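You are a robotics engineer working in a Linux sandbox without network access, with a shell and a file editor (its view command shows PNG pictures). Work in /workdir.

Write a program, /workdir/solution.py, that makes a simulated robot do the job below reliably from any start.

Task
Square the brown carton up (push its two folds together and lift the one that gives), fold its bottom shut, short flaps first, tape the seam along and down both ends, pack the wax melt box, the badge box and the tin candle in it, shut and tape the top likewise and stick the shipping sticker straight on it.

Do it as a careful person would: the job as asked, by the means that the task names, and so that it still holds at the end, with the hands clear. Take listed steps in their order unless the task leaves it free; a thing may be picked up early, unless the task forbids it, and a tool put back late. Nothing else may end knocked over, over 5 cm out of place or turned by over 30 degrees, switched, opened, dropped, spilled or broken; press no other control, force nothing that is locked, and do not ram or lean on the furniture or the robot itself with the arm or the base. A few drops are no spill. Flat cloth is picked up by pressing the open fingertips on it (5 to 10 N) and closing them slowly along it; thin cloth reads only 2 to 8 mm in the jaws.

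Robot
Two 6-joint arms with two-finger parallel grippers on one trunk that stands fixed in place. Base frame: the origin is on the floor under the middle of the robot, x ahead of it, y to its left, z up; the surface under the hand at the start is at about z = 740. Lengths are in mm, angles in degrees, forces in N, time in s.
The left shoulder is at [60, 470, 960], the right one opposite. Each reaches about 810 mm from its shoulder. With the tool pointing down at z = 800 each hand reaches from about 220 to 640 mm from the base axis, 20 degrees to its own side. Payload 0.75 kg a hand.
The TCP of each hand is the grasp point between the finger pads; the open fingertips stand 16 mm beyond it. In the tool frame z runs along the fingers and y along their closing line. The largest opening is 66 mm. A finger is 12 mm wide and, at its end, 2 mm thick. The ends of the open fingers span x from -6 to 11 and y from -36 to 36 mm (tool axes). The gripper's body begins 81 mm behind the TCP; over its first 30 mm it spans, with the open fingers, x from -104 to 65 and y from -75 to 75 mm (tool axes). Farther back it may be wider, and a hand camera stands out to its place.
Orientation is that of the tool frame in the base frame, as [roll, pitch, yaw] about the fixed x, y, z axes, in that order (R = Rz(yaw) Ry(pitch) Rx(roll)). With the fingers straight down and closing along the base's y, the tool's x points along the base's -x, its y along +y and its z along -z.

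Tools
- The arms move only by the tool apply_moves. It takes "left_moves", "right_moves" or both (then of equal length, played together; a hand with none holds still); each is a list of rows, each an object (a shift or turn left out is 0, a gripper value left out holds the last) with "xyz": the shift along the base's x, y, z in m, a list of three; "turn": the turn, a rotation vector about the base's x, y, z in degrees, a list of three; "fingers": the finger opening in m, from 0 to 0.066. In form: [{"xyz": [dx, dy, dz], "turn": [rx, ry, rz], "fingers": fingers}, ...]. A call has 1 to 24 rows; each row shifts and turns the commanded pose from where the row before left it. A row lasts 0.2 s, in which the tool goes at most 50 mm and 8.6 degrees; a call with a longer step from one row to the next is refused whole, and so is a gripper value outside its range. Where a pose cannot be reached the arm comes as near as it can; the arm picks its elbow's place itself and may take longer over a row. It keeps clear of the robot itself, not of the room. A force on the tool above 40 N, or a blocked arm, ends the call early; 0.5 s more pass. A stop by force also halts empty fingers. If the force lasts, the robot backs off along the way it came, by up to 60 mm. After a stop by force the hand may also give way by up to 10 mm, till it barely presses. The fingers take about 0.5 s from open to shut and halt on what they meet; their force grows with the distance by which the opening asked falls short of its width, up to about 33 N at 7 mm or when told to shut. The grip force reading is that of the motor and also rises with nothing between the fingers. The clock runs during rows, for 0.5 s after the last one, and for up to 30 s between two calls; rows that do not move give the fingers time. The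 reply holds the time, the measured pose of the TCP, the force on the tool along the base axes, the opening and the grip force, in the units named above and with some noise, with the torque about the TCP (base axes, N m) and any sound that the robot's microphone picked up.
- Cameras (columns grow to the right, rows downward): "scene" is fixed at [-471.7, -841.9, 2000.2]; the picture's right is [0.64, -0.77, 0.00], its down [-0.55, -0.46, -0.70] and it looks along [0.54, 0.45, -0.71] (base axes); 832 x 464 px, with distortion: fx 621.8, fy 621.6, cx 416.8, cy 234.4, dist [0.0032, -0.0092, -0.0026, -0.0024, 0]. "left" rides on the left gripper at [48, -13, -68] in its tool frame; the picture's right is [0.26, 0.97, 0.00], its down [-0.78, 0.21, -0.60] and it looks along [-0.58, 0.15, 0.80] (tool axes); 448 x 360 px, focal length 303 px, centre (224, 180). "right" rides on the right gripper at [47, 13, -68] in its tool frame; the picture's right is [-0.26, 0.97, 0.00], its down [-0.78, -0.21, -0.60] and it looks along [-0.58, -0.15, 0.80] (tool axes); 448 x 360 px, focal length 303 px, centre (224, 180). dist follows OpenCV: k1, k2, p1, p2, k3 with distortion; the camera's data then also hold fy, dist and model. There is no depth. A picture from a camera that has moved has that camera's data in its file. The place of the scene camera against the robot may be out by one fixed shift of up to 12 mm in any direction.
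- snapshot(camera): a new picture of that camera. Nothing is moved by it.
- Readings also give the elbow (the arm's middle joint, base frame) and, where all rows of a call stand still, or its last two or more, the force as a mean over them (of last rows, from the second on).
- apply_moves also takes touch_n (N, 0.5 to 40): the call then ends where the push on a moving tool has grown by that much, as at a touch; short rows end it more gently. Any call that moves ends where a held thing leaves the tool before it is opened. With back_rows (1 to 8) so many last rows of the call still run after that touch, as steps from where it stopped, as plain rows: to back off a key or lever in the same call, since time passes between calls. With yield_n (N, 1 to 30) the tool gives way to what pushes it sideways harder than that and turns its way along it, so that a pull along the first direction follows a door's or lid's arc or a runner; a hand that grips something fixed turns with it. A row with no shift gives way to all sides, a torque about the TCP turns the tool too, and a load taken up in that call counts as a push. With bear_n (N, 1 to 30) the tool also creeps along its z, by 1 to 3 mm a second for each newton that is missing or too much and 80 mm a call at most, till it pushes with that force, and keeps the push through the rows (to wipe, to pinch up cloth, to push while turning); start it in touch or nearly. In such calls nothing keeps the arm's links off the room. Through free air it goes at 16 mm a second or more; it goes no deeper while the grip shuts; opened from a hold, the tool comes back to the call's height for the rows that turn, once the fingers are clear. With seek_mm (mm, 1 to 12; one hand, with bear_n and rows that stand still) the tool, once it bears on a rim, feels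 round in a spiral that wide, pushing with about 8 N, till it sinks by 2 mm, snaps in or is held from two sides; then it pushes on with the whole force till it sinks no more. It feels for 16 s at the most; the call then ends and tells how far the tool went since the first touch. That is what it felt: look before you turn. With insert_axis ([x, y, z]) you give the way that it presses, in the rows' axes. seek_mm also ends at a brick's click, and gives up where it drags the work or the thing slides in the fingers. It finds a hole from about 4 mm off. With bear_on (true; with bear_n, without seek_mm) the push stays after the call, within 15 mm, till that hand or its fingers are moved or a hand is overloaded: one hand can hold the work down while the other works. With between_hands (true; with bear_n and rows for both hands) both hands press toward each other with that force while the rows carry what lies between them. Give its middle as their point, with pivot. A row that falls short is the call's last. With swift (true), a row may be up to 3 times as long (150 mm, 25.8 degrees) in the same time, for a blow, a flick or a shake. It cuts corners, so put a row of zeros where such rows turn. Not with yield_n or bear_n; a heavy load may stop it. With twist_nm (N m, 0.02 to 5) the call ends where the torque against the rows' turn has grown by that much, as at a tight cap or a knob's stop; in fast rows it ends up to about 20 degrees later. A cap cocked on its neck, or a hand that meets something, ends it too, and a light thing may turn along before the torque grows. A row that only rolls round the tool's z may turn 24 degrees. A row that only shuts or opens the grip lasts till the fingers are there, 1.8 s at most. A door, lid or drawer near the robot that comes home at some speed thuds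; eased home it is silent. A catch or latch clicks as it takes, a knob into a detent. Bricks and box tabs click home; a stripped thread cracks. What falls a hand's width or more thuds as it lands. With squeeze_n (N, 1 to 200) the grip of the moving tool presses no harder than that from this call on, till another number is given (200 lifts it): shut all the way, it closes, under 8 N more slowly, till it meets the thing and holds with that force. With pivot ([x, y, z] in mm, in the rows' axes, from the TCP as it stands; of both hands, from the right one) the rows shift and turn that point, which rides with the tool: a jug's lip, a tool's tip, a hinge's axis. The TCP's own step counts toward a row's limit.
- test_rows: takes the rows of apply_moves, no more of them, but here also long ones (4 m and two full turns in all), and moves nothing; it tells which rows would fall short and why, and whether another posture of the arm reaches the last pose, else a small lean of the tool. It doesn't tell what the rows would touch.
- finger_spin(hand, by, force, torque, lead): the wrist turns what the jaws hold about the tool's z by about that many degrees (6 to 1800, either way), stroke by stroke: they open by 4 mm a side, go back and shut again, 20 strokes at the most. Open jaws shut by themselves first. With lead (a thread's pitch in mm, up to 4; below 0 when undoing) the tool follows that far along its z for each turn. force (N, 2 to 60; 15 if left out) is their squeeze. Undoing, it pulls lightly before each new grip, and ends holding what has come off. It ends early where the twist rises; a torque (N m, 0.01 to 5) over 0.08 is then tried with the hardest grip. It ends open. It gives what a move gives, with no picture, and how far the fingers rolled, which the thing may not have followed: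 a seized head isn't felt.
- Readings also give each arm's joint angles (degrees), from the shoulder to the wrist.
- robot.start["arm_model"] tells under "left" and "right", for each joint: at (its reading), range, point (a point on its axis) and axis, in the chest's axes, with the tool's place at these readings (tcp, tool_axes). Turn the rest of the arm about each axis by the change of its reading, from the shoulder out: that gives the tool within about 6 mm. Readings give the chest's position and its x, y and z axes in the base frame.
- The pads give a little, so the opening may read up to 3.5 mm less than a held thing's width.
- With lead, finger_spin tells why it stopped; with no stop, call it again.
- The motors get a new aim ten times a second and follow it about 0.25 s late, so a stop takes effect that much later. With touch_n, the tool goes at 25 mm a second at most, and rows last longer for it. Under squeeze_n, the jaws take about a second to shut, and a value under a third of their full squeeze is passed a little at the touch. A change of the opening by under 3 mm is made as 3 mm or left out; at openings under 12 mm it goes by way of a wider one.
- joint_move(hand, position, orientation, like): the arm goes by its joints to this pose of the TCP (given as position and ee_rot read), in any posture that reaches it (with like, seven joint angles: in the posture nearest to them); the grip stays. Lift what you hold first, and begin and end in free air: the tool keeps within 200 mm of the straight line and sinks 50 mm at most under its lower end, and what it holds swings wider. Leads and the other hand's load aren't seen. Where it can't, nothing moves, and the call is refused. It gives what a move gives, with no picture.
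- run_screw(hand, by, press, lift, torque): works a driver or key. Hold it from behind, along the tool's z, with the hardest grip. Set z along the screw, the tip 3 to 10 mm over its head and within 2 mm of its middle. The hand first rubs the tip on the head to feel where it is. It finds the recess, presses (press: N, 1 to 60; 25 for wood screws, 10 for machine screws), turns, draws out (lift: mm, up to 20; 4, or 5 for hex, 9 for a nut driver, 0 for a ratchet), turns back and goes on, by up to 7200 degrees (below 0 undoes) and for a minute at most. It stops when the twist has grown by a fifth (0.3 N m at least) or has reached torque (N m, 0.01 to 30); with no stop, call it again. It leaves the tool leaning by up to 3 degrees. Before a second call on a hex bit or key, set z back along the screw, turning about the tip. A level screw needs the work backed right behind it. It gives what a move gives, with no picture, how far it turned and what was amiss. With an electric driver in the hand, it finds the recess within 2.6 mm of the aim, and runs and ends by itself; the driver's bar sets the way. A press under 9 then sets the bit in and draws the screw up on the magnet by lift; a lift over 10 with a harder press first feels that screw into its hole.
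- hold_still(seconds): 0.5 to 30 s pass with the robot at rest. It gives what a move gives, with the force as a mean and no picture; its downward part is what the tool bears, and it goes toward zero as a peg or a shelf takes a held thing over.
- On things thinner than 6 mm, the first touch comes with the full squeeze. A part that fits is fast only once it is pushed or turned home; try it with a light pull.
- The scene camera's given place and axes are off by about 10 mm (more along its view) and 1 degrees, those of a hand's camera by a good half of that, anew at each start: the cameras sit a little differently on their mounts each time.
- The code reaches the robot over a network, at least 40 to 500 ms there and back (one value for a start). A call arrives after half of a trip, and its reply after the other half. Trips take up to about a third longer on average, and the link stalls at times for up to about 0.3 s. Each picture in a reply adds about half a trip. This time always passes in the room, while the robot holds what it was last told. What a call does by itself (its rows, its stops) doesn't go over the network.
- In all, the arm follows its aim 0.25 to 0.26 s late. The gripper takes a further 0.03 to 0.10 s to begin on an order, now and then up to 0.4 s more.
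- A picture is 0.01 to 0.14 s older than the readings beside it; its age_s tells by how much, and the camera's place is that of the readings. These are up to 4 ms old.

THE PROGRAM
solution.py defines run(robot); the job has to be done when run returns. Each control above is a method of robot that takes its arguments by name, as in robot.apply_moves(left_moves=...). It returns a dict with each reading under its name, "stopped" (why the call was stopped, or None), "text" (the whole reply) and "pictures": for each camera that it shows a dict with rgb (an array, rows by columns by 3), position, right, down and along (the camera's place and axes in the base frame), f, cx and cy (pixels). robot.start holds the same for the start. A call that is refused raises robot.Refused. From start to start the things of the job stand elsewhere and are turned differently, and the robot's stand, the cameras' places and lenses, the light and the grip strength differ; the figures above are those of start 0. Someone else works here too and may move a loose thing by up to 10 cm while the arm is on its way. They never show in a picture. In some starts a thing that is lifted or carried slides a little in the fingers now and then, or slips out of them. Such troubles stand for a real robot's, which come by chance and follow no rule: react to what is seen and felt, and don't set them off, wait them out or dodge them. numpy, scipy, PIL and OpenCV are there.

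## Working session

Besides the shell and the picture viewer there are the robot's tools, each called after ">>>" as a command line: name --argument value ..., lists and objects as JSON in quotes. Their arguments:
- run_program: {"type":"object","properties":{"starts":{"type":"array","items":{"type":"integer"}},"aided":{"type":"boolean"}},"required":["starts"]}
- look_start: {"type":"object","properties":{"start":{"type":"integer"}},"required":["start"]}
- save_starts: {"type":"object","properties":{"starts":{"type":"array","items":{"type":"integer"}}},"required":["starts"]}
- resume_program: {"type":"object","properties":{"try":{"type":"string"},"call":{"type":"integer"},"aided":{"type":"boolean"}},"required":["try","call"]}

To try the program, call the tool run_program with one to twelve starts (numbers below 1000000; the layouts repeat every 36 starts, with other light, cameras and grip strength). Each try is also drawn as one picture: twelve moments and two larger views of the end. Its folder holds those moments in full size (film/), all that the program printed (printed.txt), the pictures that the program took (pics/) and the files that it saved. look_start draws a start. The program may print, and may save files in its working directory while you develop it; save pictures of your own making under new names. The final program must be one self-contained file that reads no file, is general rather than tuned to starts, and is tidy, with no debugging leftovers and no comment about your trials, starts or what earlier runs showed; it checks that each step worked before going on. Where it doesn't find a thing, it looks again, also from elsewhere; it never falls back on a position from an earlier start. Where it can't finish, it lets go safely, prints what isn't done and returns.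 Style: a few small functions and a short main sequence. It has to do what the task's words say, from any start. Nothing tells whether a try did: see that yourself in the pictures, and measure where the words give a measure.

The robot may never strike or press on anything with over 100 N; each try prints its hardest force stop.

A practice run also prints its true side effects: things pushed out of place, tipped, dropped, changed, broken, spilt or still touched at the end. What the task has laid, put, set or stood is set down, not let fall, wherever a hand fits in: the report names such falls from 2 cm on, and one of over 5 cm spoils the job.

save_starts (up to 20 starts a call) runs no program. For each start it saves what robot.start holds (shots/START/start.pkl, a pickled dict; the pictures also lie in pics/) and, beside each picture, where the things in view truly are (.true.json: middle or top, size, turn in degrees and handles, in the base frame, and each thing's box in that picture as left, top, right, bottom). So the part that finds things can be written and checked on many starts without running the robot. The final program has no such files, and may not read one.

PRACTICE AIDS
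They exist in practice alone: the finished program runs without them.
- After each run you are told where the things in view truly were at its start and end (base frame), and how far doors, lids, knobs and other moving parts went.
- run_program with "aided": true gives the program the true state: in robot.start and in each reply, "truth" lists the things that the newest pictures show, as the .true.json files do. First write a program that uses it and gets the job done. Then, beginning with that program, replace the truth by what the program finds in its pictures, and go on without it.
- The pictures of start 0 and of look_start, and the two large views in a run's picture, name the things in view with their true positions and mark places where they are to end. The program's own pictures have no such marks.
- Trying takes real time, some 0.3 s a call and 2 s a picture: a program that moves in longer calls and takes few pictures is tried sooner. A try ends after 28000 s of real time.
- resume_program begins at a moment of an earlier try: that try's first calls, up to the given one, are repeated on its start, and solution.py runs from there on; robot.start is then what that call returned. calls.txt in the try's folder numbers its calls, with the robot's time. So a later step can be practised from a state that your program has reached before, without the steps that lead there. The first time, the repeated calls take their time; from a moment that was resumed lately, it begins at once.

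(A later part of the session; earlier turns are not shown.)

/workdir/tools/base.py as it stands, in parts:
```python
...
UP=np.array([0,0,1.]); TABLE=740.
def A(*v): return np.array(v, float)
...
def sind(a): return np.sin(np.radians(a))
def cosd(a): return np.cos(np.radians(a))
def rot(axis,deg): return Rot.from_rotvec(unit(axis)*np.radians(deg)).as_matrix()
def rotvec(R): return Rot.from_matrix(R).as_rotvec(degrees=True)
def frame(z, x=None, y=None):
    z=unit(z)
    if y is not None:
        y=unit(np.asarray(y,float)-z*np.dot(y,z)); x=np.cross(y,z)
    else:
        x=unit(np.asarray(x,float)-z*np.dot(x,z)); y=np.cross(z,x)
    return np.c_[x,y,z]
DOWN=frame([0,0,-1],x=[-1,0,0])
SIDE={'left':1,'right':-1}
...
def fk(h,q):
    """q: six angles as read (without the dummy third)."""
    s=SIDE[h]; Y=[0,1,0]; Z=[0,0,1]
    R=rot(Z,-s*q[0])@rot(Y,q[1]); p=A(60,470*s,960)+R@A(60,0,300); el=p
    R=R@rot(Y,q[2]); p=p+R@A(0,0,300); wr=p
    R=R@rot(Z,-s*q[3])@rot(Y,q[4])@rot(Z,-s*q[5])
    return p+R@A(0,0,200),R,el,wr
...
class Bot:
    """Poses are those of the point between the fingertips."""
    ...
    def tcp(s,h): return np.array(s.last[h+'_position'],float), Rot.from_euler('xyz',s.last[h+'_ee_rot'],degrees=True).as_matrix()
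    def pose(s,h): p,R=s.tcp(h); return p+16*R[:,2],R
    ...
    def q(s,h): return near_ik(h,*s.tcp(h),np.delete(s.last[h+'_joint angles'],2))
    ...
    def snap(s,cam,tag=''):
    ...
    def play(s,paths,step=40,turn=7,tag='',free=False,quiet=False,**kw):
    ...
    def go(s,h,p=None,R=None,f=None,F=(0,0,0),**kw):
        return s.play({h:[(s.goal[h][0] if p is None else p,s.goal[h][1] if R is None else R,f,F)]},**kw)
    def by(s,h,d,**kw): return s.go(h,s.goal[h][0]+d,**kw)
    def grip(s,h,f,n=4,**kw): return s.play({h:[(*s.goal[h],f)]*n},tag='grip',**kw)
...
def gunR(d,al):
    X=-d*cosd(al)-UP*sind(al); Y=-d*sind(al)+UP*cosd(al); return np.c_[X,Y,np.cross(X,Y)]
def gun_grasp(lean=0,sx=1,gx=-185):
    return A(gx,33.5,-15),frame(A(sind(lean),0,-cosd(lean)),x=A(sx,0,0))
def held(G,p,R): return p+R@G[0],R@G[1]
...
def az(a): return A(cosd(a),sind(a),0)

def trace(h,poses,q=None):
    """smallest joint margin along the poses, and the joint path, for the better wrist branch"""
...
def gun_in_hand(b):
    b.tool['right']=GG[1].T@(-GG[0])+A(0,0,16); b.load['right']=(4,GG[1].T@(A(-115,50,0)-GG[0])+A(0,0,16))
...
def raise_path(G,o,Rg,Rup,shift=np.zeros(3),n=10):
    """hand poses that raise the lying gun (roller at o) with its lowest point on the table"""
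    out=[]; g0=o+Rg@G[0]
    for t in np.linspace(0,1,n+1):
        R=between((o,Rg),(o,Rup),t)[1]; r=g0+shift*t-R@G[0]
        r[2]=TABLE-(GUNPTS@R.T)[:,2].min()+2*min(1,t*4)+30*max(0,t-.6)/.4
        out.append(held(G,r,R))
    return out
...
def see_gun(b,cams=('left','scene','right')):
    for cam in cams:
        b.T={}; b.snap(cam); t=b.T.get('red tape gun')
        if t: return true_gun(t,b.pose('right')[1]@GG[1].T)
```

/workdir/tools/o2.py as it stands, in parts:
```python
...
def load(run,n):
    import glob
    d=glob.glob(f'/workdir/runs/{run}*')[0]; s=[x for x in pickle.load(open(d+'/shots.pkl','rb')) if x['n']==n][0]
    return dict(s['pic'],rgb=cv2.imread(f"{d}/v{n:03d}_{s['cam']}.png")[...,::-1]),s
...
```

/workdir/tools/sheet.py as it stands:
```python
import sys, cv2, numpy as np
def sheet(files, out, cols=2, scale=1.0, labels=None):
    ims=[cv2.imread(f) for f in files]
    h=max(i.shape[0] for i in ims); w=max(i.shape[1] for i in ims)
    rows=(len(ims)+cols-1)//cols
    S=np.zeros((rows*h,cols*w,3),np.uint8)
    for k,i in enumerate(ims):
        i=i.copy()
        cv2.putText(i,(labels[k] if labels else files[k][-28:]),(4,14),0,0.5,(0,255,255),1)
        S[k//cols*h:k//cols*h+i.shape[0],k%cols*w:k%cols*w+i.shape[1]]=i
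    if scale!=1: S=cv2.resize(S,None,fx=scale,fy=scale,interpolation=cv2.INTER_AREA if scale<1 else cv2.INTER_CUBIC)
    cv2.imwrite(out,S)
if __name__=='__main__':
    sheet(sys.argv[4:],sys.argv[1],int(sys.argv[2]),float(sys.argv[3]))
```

```bash
cd /workdir; tools/lg | cut -c1-200 | tail -22; tools/mk e40 055
```

```text
[5] r [415.3 -669.2 781.4] e [0.4 -1. 1.4] F [0 0 1] op 49.7 q [-29 27 106 0 47 -36]
[6] r [415. -669.3 750.3] e [0.1 -1.1 0.3] F [1 0 1] op 49.7 q [-29 31 107 0 42 -36]
[7] grip r [415.1 -669.3 749.8] e [0.2 -1.1 -0.2] F [0 0 4] op 22.1 q [-29 31 107 0 42 -37]
[8] raise r [425.8 -628.4 815.8] e [-1.1 3.8 -0.8] F [-3 2 -3] op 21.6 q [-37 34 92 27 77 -23]
 [9] snap right bbf=52 btf=2 bw=90 fbf=51 lbf=87 ltf=0 lw=90 rbf=87 rw=90 ([384.0, -146.0, 866.0], -4.0, 90)
 read roller [577.2 -731.8 770.1] centre [472.4 -642. 829.5] X [89.8 -36.6 -24.4]
 true centre [475.0, -640.0, 825.0] X [95. -28.5 -12.7] -26.0 33 []
[11] raise r [454. -548.8 970.3] e [-0.9 -0.6 -2. ] F [2 -2 -7] op 21.6 q [-43 17 133 100 83 20]
[12] upright r [547.9 -293.4 1070.5] e [-18. -47.8 -15. ] F [-2 0 0] op 0.0 q [-2 14 110 107 67 51]
 stopped in row 8 (right hand): the held thing left the tool; the commanded pose is now the measured one
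[13] l [349.2 -67.6 1048.6] e [0.1 -0.9 -1.9] F [3 -5 2] op 65.8 q [69 28 59 -25 62 42]
[14] l [348.7 -66.2 979.9] e [-0.3 0.5 -0.6] F [-1 0 0] op 65.8 q [69 28 71 -29 50 49]
[15] l [345.9 -69.3 926. ] e [-3.1 -2.6 2.5] F [0 -2 12] op 64.9 q [70 31 77 -34 42 55]
[16] l [345.9 -68.4 925.2] e [-3.2 -1.8 1.7] F [1 1 18] op 64.9 q [70 31 77 -33 42 55]
 [17] snap scene bbf=90 btf=5 bw=90 fbf=90 ftf=-1 lbf=90 ltf=0 lw=90 rbf=90 rw=90 ([384.0, -141.0, 866.0], -4.0, 90)
 box o [384.3 -139.4 866.3] c [389. -64.5 866.3] u az -3.5 uz -0.00 vz -1.00 th 89.9
[18] r [564.4 -54.8 1092.6] e [-2.5 1.7 6. ] F [-4 -2 0] op 0.0 q [22 40 63 97 65 74]
[19] r [569.1 -55.2 1058.3] e [2.2 1.3 6.7] F [1 1 1] op 0.0 q [22 42 64 98 66 70]
[20] r [560.5 -58.3 1056.6] e [3.6 -2.5 0. ] F [5 0 -1] op 0.0 q [22 40 68 99 66 67]
 [21] snap left bbf=90 bw=90 fbf=90 ftf=-1 lbf=90 ltf=0 lw=90 rbf=90 rtf=-0 rw=90 ([384.0, -141.0, 866.0], -4.0, 90)
 [22] snap scene bbf=90 bw=90 fbf=90 ftf=-1 lbf=90 lw=90 rbf=90 rw=90 ([384.0, -141.0, 866.0], -4.0, 90)
GG [-85.7 408.9 -304.5] [62.4 -72.3 73.1] roller [44.9 -400.5 -141.9]
call 250 time 320.2 state of 320.1
```

```bash
cd /workdir; python3 - <<'E'
import pickle
S=pickle.load(open('runs/055_start33/shots.pkl','rb'))
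for s in S: print(s['n'],[t for t in s['truth'] if 'gun' in t['name']])
E
python3 tools/show.py - 2 660 9 22; cat runs/055_start33/printed.txt | head -5
```

```text
1 []
9 [{'name': 'red tape gun', 'centre': [475.0, -640.0, 825.0], 'size': [307.0, 125.0, 58.0], 'yaw': -26.0, 'tilt': 33, 'foot_top_z': [734.0, 915.0], 'handles': [[385.0, -613.0, 837.0]]}]
17 []
21 []
22 [{'name': 'red tape gun', 'centre': [555.0, -433.0, 767.0], 'size': [307.0, 125.0, 58.0], 'yaw': 174.0, 'tilt': 176, 'foot_top_z': [728.0, 807.0], 'handles': [[646.0, -461.0, 761.0]]}]
Traceback (most recent call last):
```

View /workdir/view/a.png

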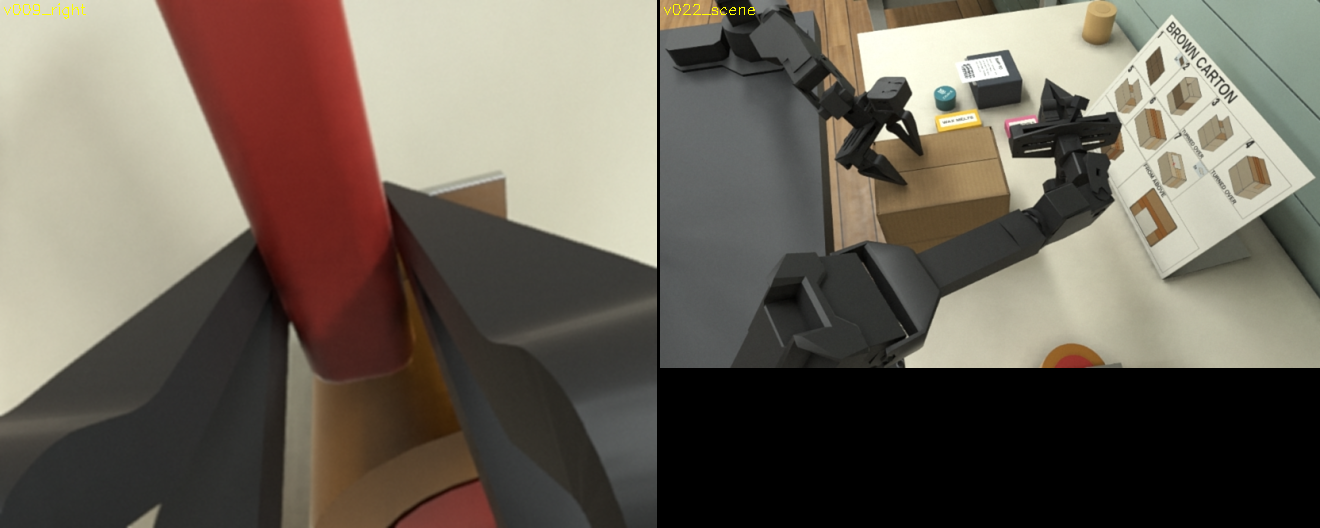

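```bash
cd /workdir
python3 - <<'E'
import json,glob
for s in range(36):
    T={}
    for f in glob.glob(f'/workdir/shots/{s}/pics/*.true.json')+glob.glob(f'/workdir/shots/{s}/*.true.json'):
        d=json.load(open(f)); d=d if isinstance(d,list) else d.get('things',d)
        for t in d: T[t['name']]=t
    g=T.get('red tape gun'); c=T.get('brown carton')
    print(s,g and (g['centre'][:2],g['yaw']),end=' | ')
E
cat > tools/e41.py <<'E'
GG=gun_grasp(0,-1,-185); GG=(GG[0]+A(0,0,-4),GG[1])
def run(robot):
    b=Bot(robot); b.go('left',A(300,300,1050))
    for cyc in range(3):
        b.tool['right']=A(0,0,16); b.load['right']=(0,np.zeros(3))
        t=b.T.get('red tape gun')
        if not t: b.go('right',A(400,-450,1050),DOWN,66); b.snap('right'); t=b.T.get('red tape gun')
        if not t or t['tilt']>10: print('gun',t); return
        Rg=rot(UP,t['yaw']); o=A(*t['centre'])+Rg@A(141.5,-50.5,0); p,R=held(GG,o,Rg)
        b.go('right',p+200*UP,R,50,free=True); b.T={}; b.snap('right'); t=b.T.get('red tape gun',t)
        Rg=rot(UP,t['yaw']); o=A(*t['centre'])+Rg@A(141.5,-50.5,0); p,R=held(GG,o,Rg)
        b.go('right',p+30*UP,R,50,free=True); b.go('right',p,R,50,step=15,free=True)
        b.grip('right',0,6); gun_in_hand(b); t0=b.last['time']
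        P=raise_path(GG,o,Rg,gunR(-az(-55),80),shift=A(0,0,0))
        far=held(GG,A(520,-250,900),gunR(-az(-25),90)); near=held(GG,A(350,-200,930),gunR(-az(-25),45))
        for tag,path,step in (('raise',P[1:],20),('carry',[far,near,far,P[-1]],40),('lay',P[::-1],20)):
            st=b.play({'right':path},step=step,turn=5,tag=tag)
            if st: print(cyc,tag,st,'%.0f s'%(b.last['time']-t0)); break
            r=see_gun(b,('right',))
            if r: p,R=b.pose('right'); print(cyc,tag,r[1].T@(p-r[0])-GG[0],rotvec(r[1].T@R@GG[1].T))
        b.grip('right',50); b.by('right',100*UP); b.go('right',A(400,-450,1050),DOWN,66); b.T={}; b.snap('right'); b.snap('scene')
E
tools/mk e41
```

```text
0 ([506.0, -491.0], -8.0) | 1 None | 2 None | 3 None | 4 None | 5 None | 6 None | 7 None | 8 ([334.0, -598.0], 23.0) | 9 ([402.0, -680.0], -16.0) | 10 None | 11 None | 12 None | 13 ([443.0, -577.0], 20.0) | 14 ([439.0, -399.0], 25.0) | 15 None | 16 ([430.0, -467.0], -7.0) | 17 None | 18 None | 19 None | 20 ([454.0, -571.0], 19.0) | 21 None | 22 ([499.0, -502.0], 3.0) | 23 None | 24 None | 25 None | 26 None | 27 None | 28 None | 29 None | 30 ([379.0, -330.0], 9.0) | 31 ([408.0, -609.0], 19.0) | 32 None | 33 None | 34 None | 35 ([504.0, -456.0], 24.0) | 
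```

>>> run_program --starts '[0,8,13,16,22,35]' --aided true

```text
start 0: the program ran to its end; ended at 86 s after 50 calls; force stops 0; side effects: none; picture: runs/056_start0/film.png
truly, at the start (base frame, mm): brown carton middle [358.0, -149.0, 742.0], turned -79.0 degrees; wax melt box middle [340.0, 203.0, 756.0], turned -85.0 degrees; brown carton inside top [314.0, -157.0, 818.0], turned -79.0 degrees; badge box middle [248.0, 177.0, 754.0], turned 1.0 degrees; tin candle middle [279.0, 95.0, 758.0], turned -152.0 degrees; shipping sticker middle [473.0, 146.0, 815.0], turned -103.0 degrees; brown carton left wall middle [352.0, -119.0, 748.0], turned to 2.0 degrees (shut 90.0, open 0.0); brown carton back wall middle [386.0, -296.0, 751.0], turned to 178.0 degrees (shut 90.0, open 0.0); brown carton front top flap middle [445.0, -131.0, 742.0], turned to 0.0 degrees (shut 90.0, open 0.0); brown carton left top flap middle [435.0, -103.0, 748.0], turned to 0.0 degrees (shut 90.0, open 0.0); brown carton front bottom flap middle [270.0, -166.0, 742.0], turned to 0.0 degrees (shut 90.0, open 0.0); brown carton left bottom flap middle [268.0, -135.0, 748.0], turned to 0.0 degrees (shut 90.0, open 0.0); brown carton back top flap middle [474.0, -279.0, 751.0], turned to 0.0 degrees (shut 90.0, open 0.0); brown carton back bottom flap middle [299.0, -313.0, 751.0], turned to 0.0 degrees (shut 90.0, open 0.0); label feeder middle [498.0, 141.0, 777.0], turned -103.0 degrees; red tape gun middle [506.0, -491.0, 769.0], turned -8.0 degrees
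truly, at the end (base frame, mm): brown carton middle [357.0, -148.0, 742.0], turned -79.0 degrees; wax melt box middle [340.0, 203.0, 756.0], turned -85.0 degrees; brown carton inside top [313.0, -157.0, 819.0], turned -79.0 degrees; badge box middle [248.0, 177.0, 754.0], turned 1.0 degrees; tin candle middle [279.0, 95.0, 758.0], turned -152.0 degrees; shipping sticker middle [473.0, 146.0, 815.0], turned -103.0 degrees; red tape gun middle [510.0, -458.0, 769.0], turned -48.0 degrees; brown carton back wall middle [386.0, -295.0, 751.0], turned to 178.0 degrees (shut 90.0, open 0.0); brown carton back bottom flap middle [298.0, -312.0, 751.0], turned to 0.1 degrees (shut 90.0, open 0.0); brown carton back top flap middle [473.0, -278.0, 751.0], turned to 0.1 degrees (shut 90.0, open 0.0); label feeder middle [498.0, 141.0, 777.0], turned -103.0 degrees; brown carton front bottom flap middle [270.0, -165.0, 742.0], turned to 0.0 degrees (shut 90.0, open 0.0)
truly, parts that move: brown carton left wall turns from 90 (shut) to 0 (open) degrees: 2 at the start, 2 to 2 on the way, 2 at the end; brown carton back wall turns from 90 (shut) to 0 (open) degrees: 178 at the start, 178 to 178 on the way, 178 at the end; brown carton front top flap turns from 90 (shut) to 0 (open) degrees: 0 at the start, 0 to 0 on the way, 0 at the end; brown carton left top flap turns from 90 (shut) to 0 (open) degrees: 0 at the start, 0 to 0.1 on the way, 0.1 at the end; brown carton front bottom flap turns from 90 (shut) to 0 (open) degrees: 0 at the start, 0 to 0 on the way, 0 at the end; brown carton left bottom flap turns from 90 (shut) to 0 (open) degrees: 0 at the start, 0 to 0.1 on the way, 0.1 at the end; brown carton back top flap turns from 90 (shut) to 0 (open) degrees: 0 at the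 start, 0 to 0.1 on the way, 0.1 at the end; brown carton back bottom flap turns from 90 (shut) to 0 (open) degrees: 0 at the start, 0 to 0.1 on the way, 0.1 at the end
0 raise [4.9 3.1 5.3] [ 2.4 -3.2 -2.7]
0 carry [4.4 4.1 5.4] [ 1.6 -3.2 -2.5]
0 lay [ 1.3 -1.4 -0.3] [ 1.8 -1.  -3.2]
1 raise stopped in row 12 (right hand): the held thing left the tool; the commanded pose is now the measured one 3 s
2 raise [4.8 2.9 5.6] [ 0.6 -4.5 -2.9]
2 carry [4.2 3.4 4.9] [ 1.7 -4.6 -2.3]
2 lay [ 0.7 -1.2 -0.5] [-1.5 -0.6 -2.8]

start 8: the program ran to its end; ended at 129 s after 58 calls; force stops 0; side effects: none; picture: runs/056_start8/film.png
truly, at the start (base frame, mm): brown carton middle [281.0, -245.0, 742.0], turned -84.0 degrees; wax melt box middle [231.0, -18.0, 756.0], turned -91.0 degrees; brown carton inside top [237.0, -250.0, 818.0], turned -84.0 degrees; badge box middle [350.0, 1.0, 754.0], turned -128.0 degrees; tin candle middle [363.0, 108.0, 758.0], turned -67.0 degrees; shipping sticker middle [471.0, -11.0, 815.0], turned -96.0 degrees; brown carton back wall middle [298.0, -394.0, 751.0], turned to 178.0 degrees (shut 90.0, open 0.0); brown carton back top flap middle [386.0, -385.0, 751.0], turned to 0.0 degrees (shut 90.0, open 0.0); label feeder middle [497.0, -14.0, 777.0], turned -96.0 degrees; brown carton back bottom flap middle [210.0, -404.0, 751.0], turned to 0.0 degrees (shut 90.0, open 0.0); red tape gun middle [334.0, -598.0, 769.0], turned 23.0 degrees; brown carton front top flap middle [370.0, -236.0, 742.0], turned to 0.0 degrees (shut 90.0, open 0.0); brown carton left wall middle [278.0, -215.0, 748.0], turned to 2.0 degrees (shut 90.0, open 0.0); brown carton front bottom flap middle [193.0, -255.0, 742.0], turned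 to 0.0 degrees (shut 90.0, open 0.0); brown carton left top flap middle [363.0, -206.0, 748.0], turned to 0.0 degrees (shut 90.0, open 0.0); brown carton left bottom flap middle [194.0, -225.0, 748.0], turned to 0.0 degrees (shut 90.0, open 0.0)
truly, at the end (base frame, mm): brown carton middle [281.0, -245.0, 742.0], turned -84.0 degrees; wax melt box middle [231.0, -18.0, 756.0], turned -91.0 degrees; brown carton inside top [237.0, -250.0, 818.0], turned -84.0 degrees; badge box middle [350.0, 1.0, 754.0], turned -128.0 degrees; tin candle middle [363.0, 108.0, 758.0], turned -67.0 degrees; shipping sticker middle [471.0, -11.0, 815.0], turned -96.0 degrees; brown carton back top flap middle [386.0, -385.0, 751.0], turned to 0.0 degrees (shut 90.0, open 0.0); brown carton back wall middle [298.0, -394.0, 751.0], turned to 178.0 degrees (shut 90.0, open 0.0); red tape gun middle [351.0, -628.0, 769.0], turned 8.0 degrees; brown carton back bottom flap middle [210.0, -404.0, 751.0], turned to 0.0 degrees (shut 90.0, open 0.0); leaflet middle [685.0, -359.0, 873.0], turned -100.0 degrees; brown carton front top flap middle [370.0, -236.0, 742.0], turned to 0.0 degrees (shut 90.0, open 0.0); brown carton left top flap middle [363.0, -206.0, 748.0], turned to 0.0 degrees (shut 90.0, open 0.0); brown carton left wall middle [278.0, -215.0, 748.0], turned to 2.0 degrees (shut 90.0, open 0.0); brown carton front bottom flap middle [193.0, -255.0, 742.0], turned to 0.0 degrees (shut 90.0, open 0.0); brown carton left bottom flap middle [194.0, -225.0, 748.0], turned to 0.0 degrees (shut 90.0, open 0.0)
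truly, parts that move: brown carton back wall turns from 90 (shut) to 0 (open) degrees: 178 at the start, 178 to 178 on the way, 178 at the end; brown carton back top flap turns from 90 (shut) to 0 (open) degrees: 0 at the start, 0 to 0 on the way, 0 at the end; brown carton back bottom flap turns from 90 (shut) to 0 (open) degrees: 0 at the start, 0 to 0 on the way, 0 at the end; brown carton front top flap turns from 90 (shut) to 0 (open) degrees: 0 at the start, 0 to 0 on the way, 0 at the end; brown carton left wall turns from 90 (shut) to 0 (open) degrees: 2 at the start, 2 to 2 on the way, 2 at the end; brown carton front bottom flap turns from 90 (shut) to 0 (open) degrees: 0 at the start, 0 to 0 on the way, 0 at the end; brown carton left top flap turns from 90 (shut) to 0 (open) degrees: 0 at the start, 0 to 0 on the way, 0 at the end; brown carton left bottom flap turns from 90 (shut) to 0 (open) degrees: 0 at the start, 0 to 0 on the way, 0 at the end
0 raise [  5.8 -23.   -9.9] [-5.5 -7.7 -1.9]
0 carry [  5.4 -22.2  -9.9] [-5.3 -7.8 -2. ]
0 lay [ 0.6  3.8 -0.2] [ 0.5 -0.6  4.7]
1 raise [  6.  -22.4  -9.9] [-4.3 -8.7 -2.1]
1 carry [  5.7 -21.6 -10.1] [-4.1 -8.6 -2.3]
1 lay [-0.6  3.5 -0.3] [ 0.3 -1.3  4.1]
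2 raise [  5.3 -21.3 -10.6] [-2.3 -8.  -2.1]
2 carry [  4.7 -21.1 -11.1] [-2.  -7.8 -2.4]
2 lay [-0.2  3.8  0.1] [-0.5 -1.1  4.2]

start 13: the program ran to its end; ended at 120 s after 58 calls; force stops 0; side effects: none; picture: runs/056_start13/film.png
truly, at the start (base frame, mm): brown carton middle [367.0, -212.0, 742.0], turned -113.0 degrees; wax melt box middle [371.0, -26.0, 756.0], turned -81.0 degrees; brown carton inside top [326.0, -195.0, 818.0], turned -113.0 degrees; badge box middle [269.0, 108.0, 754.0], turned 114.0 degrees; tin candle middle [261.0, -5.0, 758.0], turned -42.0 degrees; shipping sticker middle [510.0, 2.0, 815.0], turned -88.0 degrees; brown carton back top flap middle [392.0, -384.0, 751.0], turned to 0.0 degrees (shut 90.0, open 0.0); brown carton front top flap middle [449.0, -246.0, 742.0], turned to 0.0 degrees (shut 90.0, open 0.0); brown carton left top flap middle [457.0, -217.0, 748.0], turned to 0.0 degrees (shut 90.0, open 0.0); label feeder middle [536.0, 4.0, 777.0], turned -88.0 degrees; brown carton back wall middle [310.0, -350.0, 751.0], turned to 178.0 degrees (shut 90.0, open 0.0); brown carton left wall middle [379.0, -184.0, 748.0], turned to 2.0 degrees (shut 90.0, open 0.0); brown carton left bottom flap middle [300.0, -152.0, 748.0], turned to 0.0 degrees (shut 90.0, open 0.0); red tape gun middle [443.0, -577.0, 769.0], turned 20.0 degrees; brown carton front bottom flap middle [285.0, -178.0, 742.0], turned to 0.0 degrees (shut 90.0, open 0.0); brown carton back bottom flap middle [228.0, -316.0, 751.0], turned to 0.0 degrees (shut 90.0, open 0.0)
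truly, at the end (base frame, mm): brown carton middle [367.0, -212.0, 742.0], turned -113.0 degrees; wax melt box middle [371.0, -26.0, 756.0], turned -81.0 degrees; brown carton inside top [326.0, -195.0, 818.0], turned -113.0 degrees; badge box middle [269.0, 108.0, 754.0], turned 114.0 degrees; tin candle middle [261.0, -5.0, 758.0], turned -42.0 degrees; shipping sticker middle [510.0, 2.0, 815.0], turned -88.0 degrees; brown carton back top flap middle [392.0, -384.0, 751.0], turned to 0.0 degrees (shut 90.0, open 0.0); red tape gun middle [450.0, -582.0, 769.0], turned 24.0 degrees; brown carton back wall middle [310.0, -350.0, 751.0], turned to 178.0 degrees (shut 90.0, open 0.0); brown carton back bottom flap middle [228.0, -316.0, 751.0], turned to 0.0 degrees (shut 90.0, open 0.0); brown carton front top flap middle [449.0, -246.0, 742.0], turned to 0.0 degrees (shut 90.0, open 0.0); brown carton left top flap middle [457.0, -217.0, 748.0], turned to 0.0 degrees (shut 90.0, open 0.0); brown carton left wall middle [379.0, -184.0, 748.0], turned to 2.0 degrees (shut 90.0, open 0.0); brown carton front bottom flap middle [285.0, -178.0, 742.0], turned to 0.0 degrees (shut 90.0, open 0.0); brown carton left bottom flap middle [300.0, -152.0, 748.0], turned to 0.0 degrees (shut 90.0, open 0.0)
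truly, parts that move: brown carton back top flap turns from 90 (shut) to 0 (open) degrees: 0 at the start, 0 to 0 on the way, 0 at the end; brown carton front top flap turns from 90 (shut) to 0 (open) degrees: 0 at the start, 0 to 0 on the way, 0 at the end; brown carton left top flap turns from 90 (shut) to 0 (open) degrees: 0 at the start, 0 to 0 on the way, 0 at the end; brown carton back wall turns from 90 (shut) to 0 (open) degrees: 178 at the start, 178 to 178 on the way, 178 at the end; brown carton left wall turns from 90 (shut) to 0 (open) degrees: 2 at the start, 2 to 2 on the way, 2 at the end; brown carton left bottom flap turns from 90 (shut) to 0 (open) degrees: 0 at the start, 0 to 0 on the way, 0 at the end; brown carton front bottom flap turns from 90 (shut) to 0 (open) degrees: 0 at the start, 0 to 0 on the way, 0 at the end; brown carton back bottom flap turns from 90 (shut) to 0 (open) degrees: 0 at the start, 0 to 0 on the way, 0 at the end
0 raise [-5.  13.6  3.2] [ 4.3 -1.4  0.3]
0 carry [-5.  13.7  3.1] [ 2.2 -0.8  0.5]
0 lay [-1.  -0.4 -1.1] [ 2.5 -0.7 -2. ]
1 raise [-4.9 13.5  4.3] [ 2.1 -0.9  0.5]
1 carry [-5.5 14.5  4.8] [ 4.9 -1.2  0.4]
1 lay [-0.1 -1.7  1.2] [-2.6 -1.7 -1.5]
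2 raise [-4.7 14.   3.8] [ 4.9 -0.7  0.2]
2 carry [-4.8 13.6  3.7] [ 2.3 -1.   0.6]
2 lay [ 0.2  0.1 -0.8] [ 2.8 -0.7 -2. ]

start 16: the program ran to its end; ended at 104 s after 58 calls; force stops 0; side effects: none; picture: runs/056_start16/film.png
truly, at the start (base frame, mm): wax melt box middle [335.0, 282.0, 756.0], turned -83.0 degrees; brown carton inside top [238.0, -100.0, 818.0], turned -71.0 degrees; badge box middle [244.0, 172.0, 754.0], turned -5.0 degrees; tin candle middle [469.0, 73.0, 758.0], turned -172.0 degrees; shipping sticker middle [463.0, 225.0, 815.0], turned -97.0 degrees; brown carton back wall middle [328.0, -228.0, 751.0], turned to 178.0 degrees (shut 90.0, open 0.0); brown carton left wall middle [270.0, -57.0, 748.0], turned to 2.0 degrees (shut 90.0, open 0.0); brown carton front top flap middle [364.0, -57.0, 742.0], turned to 0.0 degrees (shut 90.0, open 0.0); brown carton left top flap middle [351.0, -30.0, 748.0], turned to 0.0 degrees (shut 90.0, open 0.0); brown carton back top flap middle [412.0, -199.0, 751.0], turned to 0.0 degrees (shut 90.0, open 0.0); brown carton front bottom flap middle [196.0, -114.0, 742.0], turned to 0.0 degrees (shut 90.0, open 0.0); brown carton left bottom flap middle [190.0, -84.0, 748.0], turned to 0.0 degrees (shut 90.0, open 0.0); brown carton back bottom flap middle [244.0, -256.0, 751.0], turned to 0.0 degrees (shut 90.0, open 0.0); label feeder middle [489.0, 222.0, 777.0], turned -97.0 degrees; red tape gun middle [430.0, -467.0, 769.0], turned -7.0 degrees; leaflet middle [731.0, -63.0, 873.0], turned -92.0 degrees
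truly, at the end (base frame, mm): wax melt box middle [335.0, 282.0, 756.0], turned -83.0 degrees; brown carton inside top [238.0, -100.0, 818.0], turned -71.0 degrees; badge box middle [244.0, 172.0, 754.0], turned -5.0 degrees; tin candle middle [469.0, 73.0, 758.0], turned -172.0 degrees; shipping sticker middle [463.0, 225.0, 815.0], turned -97.0 degrees; red tape gun middle [440.0, -478.0, 769.0], turned -11.0 degrees; label feeder middle [489.0, 222.0, 777.0], turned -97.0 degrees; brown carton right top flap middle [418.0, -229.0, 744.0], turned to -0.0 degrees (shut 90.0, open 0.0); brown carton back wall middle [328.0, -228.0, 751.0], turned to 178.0 degrees (shut 90.0, open 0.0); brown carton back bottom flap middle [244.0, -256.0, 751.0], turned to 0.0 degrees (shut 90.0, open 0.0); brown carton back top flap middle [412.0, -199.0, 751.0], turned to 0.0 degrees (shut 90.0, open 0.0)
truly, parts that move: brown carton back wall turns from 90 (shut) to 0 (open) degrees: 178 at the start, 178 to 178 on the way, 178 at the end; brown carton left wall turns from 90 (shut) to 0 (open) degrees: 2 at the start, 2 to 2 on the way, 2 at the end; brown carton front top flap turns from 90 (shut) to 0 (open) degrees: 0 at the start, 0 to 0 on the way, 0 at the end; brown carton left top flap turns from 90 (shut) to 0 (open) degrees: 0 at the start, 0 to 0 on the way, 0 at the end; brown carton back top flap turns from 90 (shut) to 0 (open) degrees: 0 at the start, 0 to 0 on the way, 0 at the end; brown carton front bottom flap turns from 90 (shut) to 0 (open) degrees: 0 at the start, 0 to 0 on the way, 0 at the end; brown carton left bottom flap turns from 90 (shut) to 0 (open) degrees: 0 at the start, 0 to 0 on the way, 0 at the end; brown carton back bottom flap turns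 from 90 (shut) to 0 (open) degrees: 0 at the start, 0 to 0 on the way, 0 at the end
0 raise [  5.9 -25.6  -0.3] [-2.7 -6.9 -3.4]
0 carry [  6.2 -25.1   0. ] [-3.8 -6.8 -3.2]
0 lay [-0.5  0.7 -1.7] [-1.2 -2.   1.6]
1 raise [  6.9 -26.3   1.6] [-5.  -4.7 -2.4]
1 carry [  6.9 -25.5   1.8] [-5.1 -4.5 -3.5]
1 lay [0.5 0.9 0.1] [-1.5 -0.7  1. ]
2 raise [  6.9 -25.9   1. ] [-3.9 -5.1 -3.1]
2 carry [  7.6 -24.6   0.8] [-3.2 -5.  -2.8]
2 lay [ 0.5  0.5 -0. ] [-1.6 -0.9  0.8]

start 22: the program ran to its end; ended at 114 s after 58 calls; force stops 0; side effects: none; picture: runs/056_start22/film.png
truly, at the start (base frame, mm): brown carton middle [405.0, -162.0, 742.0], turned -55.0 degrees; wax melt box middle [566.0, 31.0, 756.0], turned 176.0 degrees; brown carton inside top [369.0, -188.0, 818.0], turned -55.0 degrees; badge box middle [317.0, 110.0, 754.0], turned 61.0 degrees; tin candle middle [335.0, -1.0, 758.0], turned -80.0 degrees; shipping sticker middle [452.0, 213.0, 815.0], turned -75.0 degrees; brown carton left bottom flap middle [318.0, -187.0, 748.0], turned to 0.0 degrees (shut 90.0, open 0.0); brown carton front bottom flap middle [333.0, -214.0, 742.0], turned to 0.0 degrees (shut 90.0, open 0.0); brown carton left wall middle [388.0, -138.0, 748.0], turned to 2.0 degrees (shut 90.0, open 0.0); brown carton back bottom flap middle [419.0, -336.0, 751.0], turned to 0.0 degrees (shut 90.0, open 0.0); brown carton back wall middle [492.0, -285.0, 751.0], turned to 178.0 degrees (shut 90.0, open 0.0); brown carton left top flap middle [457.0, -89.0, 748.0], turned to 0.0 degrees (shut 90.0, open 0.0); brown carton front top flap middle [478.0, -111.0, 742.0], turned to 0.0 degrees (shut 90.0, open 0.0); brown carton back top flap middle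 [564.0, -233.0, 751.0], turned to 0.0 degrees (shut 90.0, open 0.0); label feeder middle [477.0, 220.0, 777.0], turned -75.0 degrees; red tape gun middle [499.0, -502.0, 769.0], turned 3.0 degrees
truly, at the end (base frame, mm): brown carton middle [405.0, -162.0, 742.0], turned -55.0 degrees; wax melt box middle [566.0, 31.0, 756.0], turned 176.0 degrees; badge box middle [317.0, 110.0, 754.0], turned 61.0 degrees; tin candle middle [335.0, -1.0, 758.0], turned -80.0 degrees; shipping sticker middle [452.0, 213.0, 815.0], turned -75.0 degrees; brown carton back bottom flap middle [419.0, -336.0, 751.0], turned to 0.0 degrees (shut 90.0, open 0.0); red tape gun middle [517.0, -534.0, 769.0], turned -25.0 degrees; label feeder middle [477.0, 220.0, 777.0], turned -75.0 degrees; brown carton back wall middle [492.0, -285.0, 751.0], turned to 178.0 degrees (shut 90.0, open 0.0); brown carton front bottom flap middle [333.0, -214.0, 742.0], turned to 0.0 degrees (shut 90.0, open 0.0); brown carton back top flap middle [564.0, -233.0, 751.0], turned to 0.0 degrees (shut 90.0, open 0.0); brown carton left bottom flap middle [318.0, -187.0, 748.0], turned to 0.0 degrees (shut 90.0, open 0.0); brown carton left wall middle [388.0, -138.0, 748.0], turned to 2.0 degrees (shut 90.0, open 0.0)
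truly, parts that move: brown carton left bottom flap turns from 90 (shut) to 0 (open) degrees: 0 at the start, 0 to 0 on the way, 0 at the end; brown carton front bottom flap turns from 90 (shut) to 0 (open) degrees: 0 at the start, 0 to 0 on the way, 0 at the end; brown carton left wall turns from 90 (shut) to 0 (open) degrees: 2 at the start, 2 to 2 on the way, 2 at the end; brown carton back bottom flap turns from 90 (shut) to 0 (open) degrees: 0 at the start, 0 to 0 on the way, 0 at the end; brown carton back wall turns from 90 (shut) to 0 (open) degrees: 178 at the start, 178 to 178 on the way, 178 at the end; brown carton left top flap turns from 90 (shut) to 0 (open) degrees: 0 at the start, 0 to 0 on the way, 0 at the end; brown carton front top flap turns from 90 (shut) to 0 (open) degrees: 0 at the start, 0 to 0 on the way, 0 at the end; brown carton back top flap turns from 90 (shut) to 0 (open) degrees: 0 at the start, 0 to 0 on the way, 0 at the end
0 raise [  6.9 -20.3  -6.5] [-2.6 -2.   6. ]
0 carry [  6.1 -19.5  -6.5] [-2.5 -2.   6. ]
0 lay [3.  2.3 0.5] [1.5 0.4 9. ]
1 raise [ -1.6 -22.4 -10.5] [-5.8 -4.7  5.9]
1 carry [ -0.7 -21.  -10.5] [-4.2 -5.   6.2]
1 lay [-5.6  0.9 -3.6] [-0.9 -2.5  9.2]
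2 raise [  4.2 -20.8  -7.2] [-3.3 -2.1  5.8]
2 carry [ -2.2 -20.2  -7.7] [-4.1 -3.1  6.8]
2 lay [-6.8  0.5 -0. ] [-2.6 -0.4  9.2]

start 35: the program ran to its end; ended at 130 s after 58 calls; force stops 0; side effects: none; picture: runs/056_start35/film.png
truly, at the start (base frame, mm): brown carton middle [438.0, -122.0, 742.0], turned -88.0 degrees; wax melt box middle [386.0, 310.0, 756.0], turned 173.0 degrees; brown carton inside top [394.0, -123.0, 818.0], turned -88.0 degrees; badge box middle [284.0, 103.0, 754.0], turned -28.0 degrees; tin candle middle [385.0, 139.0, 758.0], turned 115.0 degrees; shipping sticker middle [511.0, 114.0, 815.0], turned -111.0 degrees; brown carton back bottom flap middle [354.0, -274.0, 751.0], turned to 0.0 degrees (shut 90.0, open 0.0); brown carton front bottom flap middle [350.0, -125.0, 742.0], turned to 0.0 degrees (shut 90.0, open 0.0); brown carton left bottom flap middle [353.0, -94.0, 748.0], turned to 0.0 degrees (shut 90.0, open 0.0); brown carton back wall middle [443.0, -272.0, 751.0], turned to 178.0 degrees (shut 90.0, open 0.0); brown carton left wall middle [438.0, -92.0, 748.0], turned to 2.0 degrees (shut 90.0, open 0.0); brown carton back top flap middle [532.0, -269.0, 751.0], turned to 0.0 degrees (shut 90.0, open 0.0); brown carton front top flap middle [527.0, -119.0, 742.0], turned to 0.0 degrees (shut 90.0, open 0.0); brown carton left top flap middle [522.0, -89.0, 748.0], turned to 0.0 degrees (shut 90.0, open 0.0); red tape gun middle [504.0, -456.0, 769.0], turned 24.0 degrees; label feeder middle [536.0, 105.0, 777.0], turned -111.0 degrees
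truly, at the end (base frame, mm): wax melt box middle [386.0, 310.0, 756.0], turned 173.0 degrees; badge box middle [284.0, 103.0, 754.0], turned -28.0 degrees; tin candle middle [385.0, 139.0, 758.0], turned 115.0 degrees; shipping sticker middle [511.0, 114.0, 815.0], turned -111.0 degrees; red tape gun middle [511.0, -460.0, 769.0], turned 22.0 degrees; brown carton right wall middle [444.0, -302.0, 744.0], turned to 2.0 degrees (shut 90.0, open 0.0); brown carton back bottom flap middle [354.0, -274.0, 751.0], turned to 0.0 degrees (shut 90.0, open 0.0); brown carton back wall middle [443.0, -272.0, 751.0], turned to 178.0 degrees (shut 90.0, open 0.0); brown carton back top flap middle [532.0, -269.0, 751.0], turned to 0.0 degrees (shut 90.0, open 0.0); label feeder middle [536.0, 105.0, 777.0], turned -111.0 degrees
truly, parts that move: brown carton back bottom flap turns from 90 (shut) to 0 (open) degrees: 0 at the start, 0 to 0 on the way, 0 at the end; brown carton front bottom flap turns from 90 (shut) to 0 (open) degrees: 0 at the start, 0 to 0 on the way, 0 at the end; brown carton left bottom flap turns from 90 (shut) to 0 (open) degrees: 0 at the start, 0 to 0 on the way, 0 at the end; brown carton back wall turns from 90 (shut) to 0 (open) degrees: 178 at the start, 178 to 178 on the way, 178 at the end; brown carton left wall turns from 90 (shut) to 0 (open) degrees: 2 at the start, 2 to 2 on the way, 2 at the end; brown carton back top flap turns from 90 (shut) to 0 (open) degrees: 0 at the start, 0 to 0 on the way, 0 at the end; brown carton front top flap turns from 90 (shut) to 0 (open) degrees: 0 at the start, 0 to 0 on the way, 0 at the end; brown carton left top flap turns from 90 (shut) to 0 (open) degrees: 0 at the start, 0 to 0 on the way,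 0 at the end
0 raise [0.9 9.5 3.6] [ 2.  -0.7  1.8]
0 carry [ 0.2 10.9  4.4] [ 3.2 -0.8  1.9]
0 lay [ 1.9 -1.2 -0.5] [ 1.8 -1.2  0.3]
1 raise [0.2 9.7 3.9] [ 1.8 -1.9  1.9]
1 carry [-0.6 10.6  3.9] [ 2.7 -2.   2. ]
1 lay [ 0.4 -0.7 -0.3] [ 1.9 -1.8  0. ]
2 raise [0.3 9.7 4.3] [ 2.9 -1.5  2.1]
2 carry [-0.1  9.8  4. ] [ 1.8 -0.9  2. ]
2 lay [ 0.8 -1.2 -0.3] [ 2.  -0.6  0.2]
```

```bash
cd /workdir
cat > tools/e42.py <<'E'
def pick(b,h,name):
    t=b.T[name]; c=A(*t['centre']); Rs=[frame(-UP,x=az(t['yaw']+k)) for k in (0,180)]
    R=max(Rs,key=lambda R:trace(h,[b.goal[h],(c+150*UP,R)],b.q(h))[0]); p=c-10*UP
    b.go(h,p+120*UP,R,66,free=True); b.go(h,p+40*UP,free=True); b.go(h,p,step=15,free=True); b.grip(h,0,8,squeeze_n=12); b.by(h,200*UP,step=25)
def run(robot):
    b=Bot(robot); rng=np.random.default_rng(1); D=[]
    b.go('right',A(350,-400,1000)); b.snap('scene'); b.snap('left')
    pick(b,'left','badge box'); b.go('left',A(380,-80,900),DOWN); b.go('left',A(380,-80,757),step=20); b.grip('left',66); b.by('left',150*UP); b.snap('left')
    b.go('left',A(350,280,950)); b.snap('left'); b.snap('scene')
    pick(b,'left','wax melt box'); pick(b,'right','badge box')
    names={'left':'wax melt box','right':'badge box'}
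    for i in range(40):
        to={}
        for h,s in SIDE.items():
            while True:
                p=A(rng.uniform(280,540),s*rng.uniform(170,520),rng.uniform(900,1080)); L=0 if i<6 else rng.uniform(0,90); a=az(rng.uniform(0,360))
                R=frame(a*sind(L)-UP*cosd(L),x=rng.normal(size=3)); wr=p-216*R[:,2]
                if wr[0]<230 or wr[0]>560 or s*wr[1]<130 or wr[2]<1000: continue
                m,Q=trace(h,[b.goal[h],(p,R)],b.q(h))
                if m>12 and np.abs(np.diff(Q,axis=0)).max()<22 and min(fk(h,q)[3][0] for q in Q)>200: break
            to[h]=[(p,R)]
        st=b.play(to,quiet=True)
        for h in SIDE:
            r=robot.snapshot(camera=h); t=[t for t in r['truth'] if t['name']==names[h]]
            D.append(dict(h=h,tcp=b.tcp(h),q=b.q(h),way=b.way[h].copy(),t=t[0] if t else None,st=st,op=b.last[h+'_opening'],pic={k:v for k,v in r['pictures'][h].items() if k!='rgb'},truth=r['truth']))
    pickle.dump(D,open('D.pkl','wb'))
E
tools/mk e42
```

```text
(no output)
```

>>> run_program --starts '[16]' --aided true

```text
start 16: the program crashed; ended at 11 s after 8 calls; force stops 0; side effects: order badges is still touched; picture: runs/057_start16/film.png
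truly, at the start (base frame, mm): wax melt box middle [335.0, 282.0, 756.0], turned -83.0 degrees; brown carton inside top [238.0, -100.0, 818.0], turned -71.0 degrees; badge box middle [244.0, 172.0, 754.0], turned -5.0 degrees; tin candle middle [469.0, 73.0, 758.0], turned -172.0 degrees; shipping sticker middle [463.0, 225.0, 815.0], turned -97.0 degrees; brown carton back wall middle [328.0, -228.0, 751.0], turned to 178.0 degrees (shut 90.0, open 0.0); brown carton left wall middle [270.0, -57.0, 748.0], turned to 2.0 degrees (shut 90.0, open 0.0); brown carton front top flap middle [364.0, -57.0, 742.0], turned to 0.0 degrees (shut 90.0, open 0.0); brown carton left top flap middle [351.0, -30.0, 748.0], turned to 0.0 degrees (shut 90.0, open 0.0); brown carton back top flap middle [412.0, -199.0, 751.0], turned to 0.0 degrees (shut 90.0, open 0.0); brown carton front bottom flap middle [196.0, -114.0, 742.0], turned to 0.0 degrees (shut 90.0, open 0.0); brown carton left bottom flap middle [190.0, -84.0, 748.0], turned to 0.0 degrees (shut 90.0, open 0.0); brown carton back bottom flap middle [244.0, -256.0, 751.0], turned to 0.0 degrees (shut 90.0, open 0.0); label feeder middle [489.0, 222.0, 777.0], turned -97.0 degrees; red tape gun middle [430.0, -467.0, 769.0], turned -7.0 degrees; leaflet middle [731.0, -63.0, 873.0], turned -92.0 degrees
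truly, at the end (base frame, mm): wax melt box middle [335.0, 282.0, 756.0], turned -83.0 degrees; brown carton inside top [238.0, -100.0, 818.0], turned -71.0 degrees; badge box middle [247.0, 179.0, 954.0], turned -7.0 degrees; tin candle middle [469.0, 73.0, 758.0], turned -172.0 degrees; shipping sticker middle [463.0, 225.0, 815.0], turned -97.0 degrees; red tape gun middle [430.0, -467.0, 769.0], turned -7.0 degrees; brown carton right wall middle [338.0, -257.0, 744.0], turned to 2.0 degrees (shut 90.0, open 0.0); label feeder middle [489.0, 222.0, 777.0], turned -97.0 degrees; brown carton left top flap middle [351.0, -30.0, 748.0], turned to 0.0 degrees (shut 90.0, open 0.0); brown carton back wall middle [328.0, -228.0, 751.0], turned to 178.0 degrees (shut 90.0, open 0.0); brown carton left wall middle [270.0, -57.0, 748.0], turned to 2.0 degrees (shut 90.0, open 0.0); brown carton back bottom flap middle [244.0, -256.0, 751.0], turned to 0.0 degrees (shut 90.0, open 0.0); brown carton back top flap middle [412.0, -199.0, 751.0], turned to 0.0 degrees (shut 90.0, open 0.0); brown carton left bottom flap middle [190.0, -84.0, 748.0], turned to 0.0 degrees (shut 90.0, open 0.0); brown carton front top flap middle [364.0, -57.0, 742.0], turned to 0.0 degrees (shut 90.0, open 0.0); brown carton front bottom flap middle [196.0, -114.0, 742.0], turned to 0.0 degrees (shut 90.0, open 0.0)
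truly, parts that move: brown carton back wall turns from 90 (shut) to 0 (open) degrees: 178 at the start, 178 to 178 on the way, 178 at the end; brown carton left wall turns from 90 (shut) to 0 (open) degrees: 2 at the start, 2 to 2 on the way, 2 at the end; brown carton front top flap turns from 90 (shut) to 0 (open) degrees: 0 at the start, 0 to 0 on the way, 0 at the end; brown carton left top flap turns from 90 (shut) to 0 (open) degrees: 0 at the start, 0 to 0 on the way, 0 at the end; brown carton back top flap turns from 90 (shut) to 0 (open) degrees: 0 at the start, 0 to 0 on the way, 0 at the end; brown carton front bottom flap turns from 90 (shut) to 0 (open) degrees: 0 at the start, 0 to 0 on the way, 0 at the end; brown carton left bottom flap turns from 90 (shut) to 0 (open) degrees: 0 at the start, 0 to 0 on the way, 0 at the end; brown carton back bottom flap turns from 90 (shut) to 0 (open) degrees: 0 at the start, 0 to 0 on the way, 0 at the end
Traceback (most recent call last):
  File "solution.py", line 266, in run
    pick(b,'left','badge box'); b.go('left',A(380,-80,900),DOWN); b.go('left',A(380,-80,757),step=20); b.grip('left',66); b.by('left',150*UP); b.snap('left')
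                                ~~~~^^^^^^^^^^^^^^^^^^^^^^^^^^^^
  File "solution.py", line 135, in go
    return s.play({h:[(s.goal[h][0] if p is None else p,s.goal[h][1] if R is None else R,f,F)]},**kw)
           ~~~~~~^^^^^^^^^^^^^^^^^^^^^^^^^^^^^^^^^^^^^^^^^^^^^^^^^^^^^^^^^^^^^^^^^^^^^^^^^^^^^^^^^^^^
  File "solution.py", line 111, in play
    aim={h:s.command(h,between(s.goal[h],to[h],k/n),s.push[h]+(F[h]-s.push[h])*k/n) for h in paths}
           ~~~~~~~~~^^^^^^^^^^^^^^^^^^^^^^^^^^^^^^^^^^^^^^^^^^^^^^^^^^^^^^^^^^^^^^^
  File "solution.py", line 97, in command
    q=near_ik(h,pose[0]-16*pose[1][:,2],pose[1],s.qd[h]); d=q-s.anchor[h]; m=np.abs(d)>.1
  File "solution.py", line 60, in near_ik
    if not S: raise ValueError(f'out of reach {h} {p}')
              ^^^^^^^^^^^^^^^^^^^^^^^^^^^^^^^^^^^^^^^^^
ValueError: out of reach left [363.  -48.5 921.5]
```

```bash
cd /workdir; sed -i 's/A(380,-80,900),DOWN/A(300,-15,900),frame(-UP,x=az(135))/; s/A(380,-80,757)/A(300,-15,756)/' tools/e42.py; tools/mk e42
```

```text
(no output)
```

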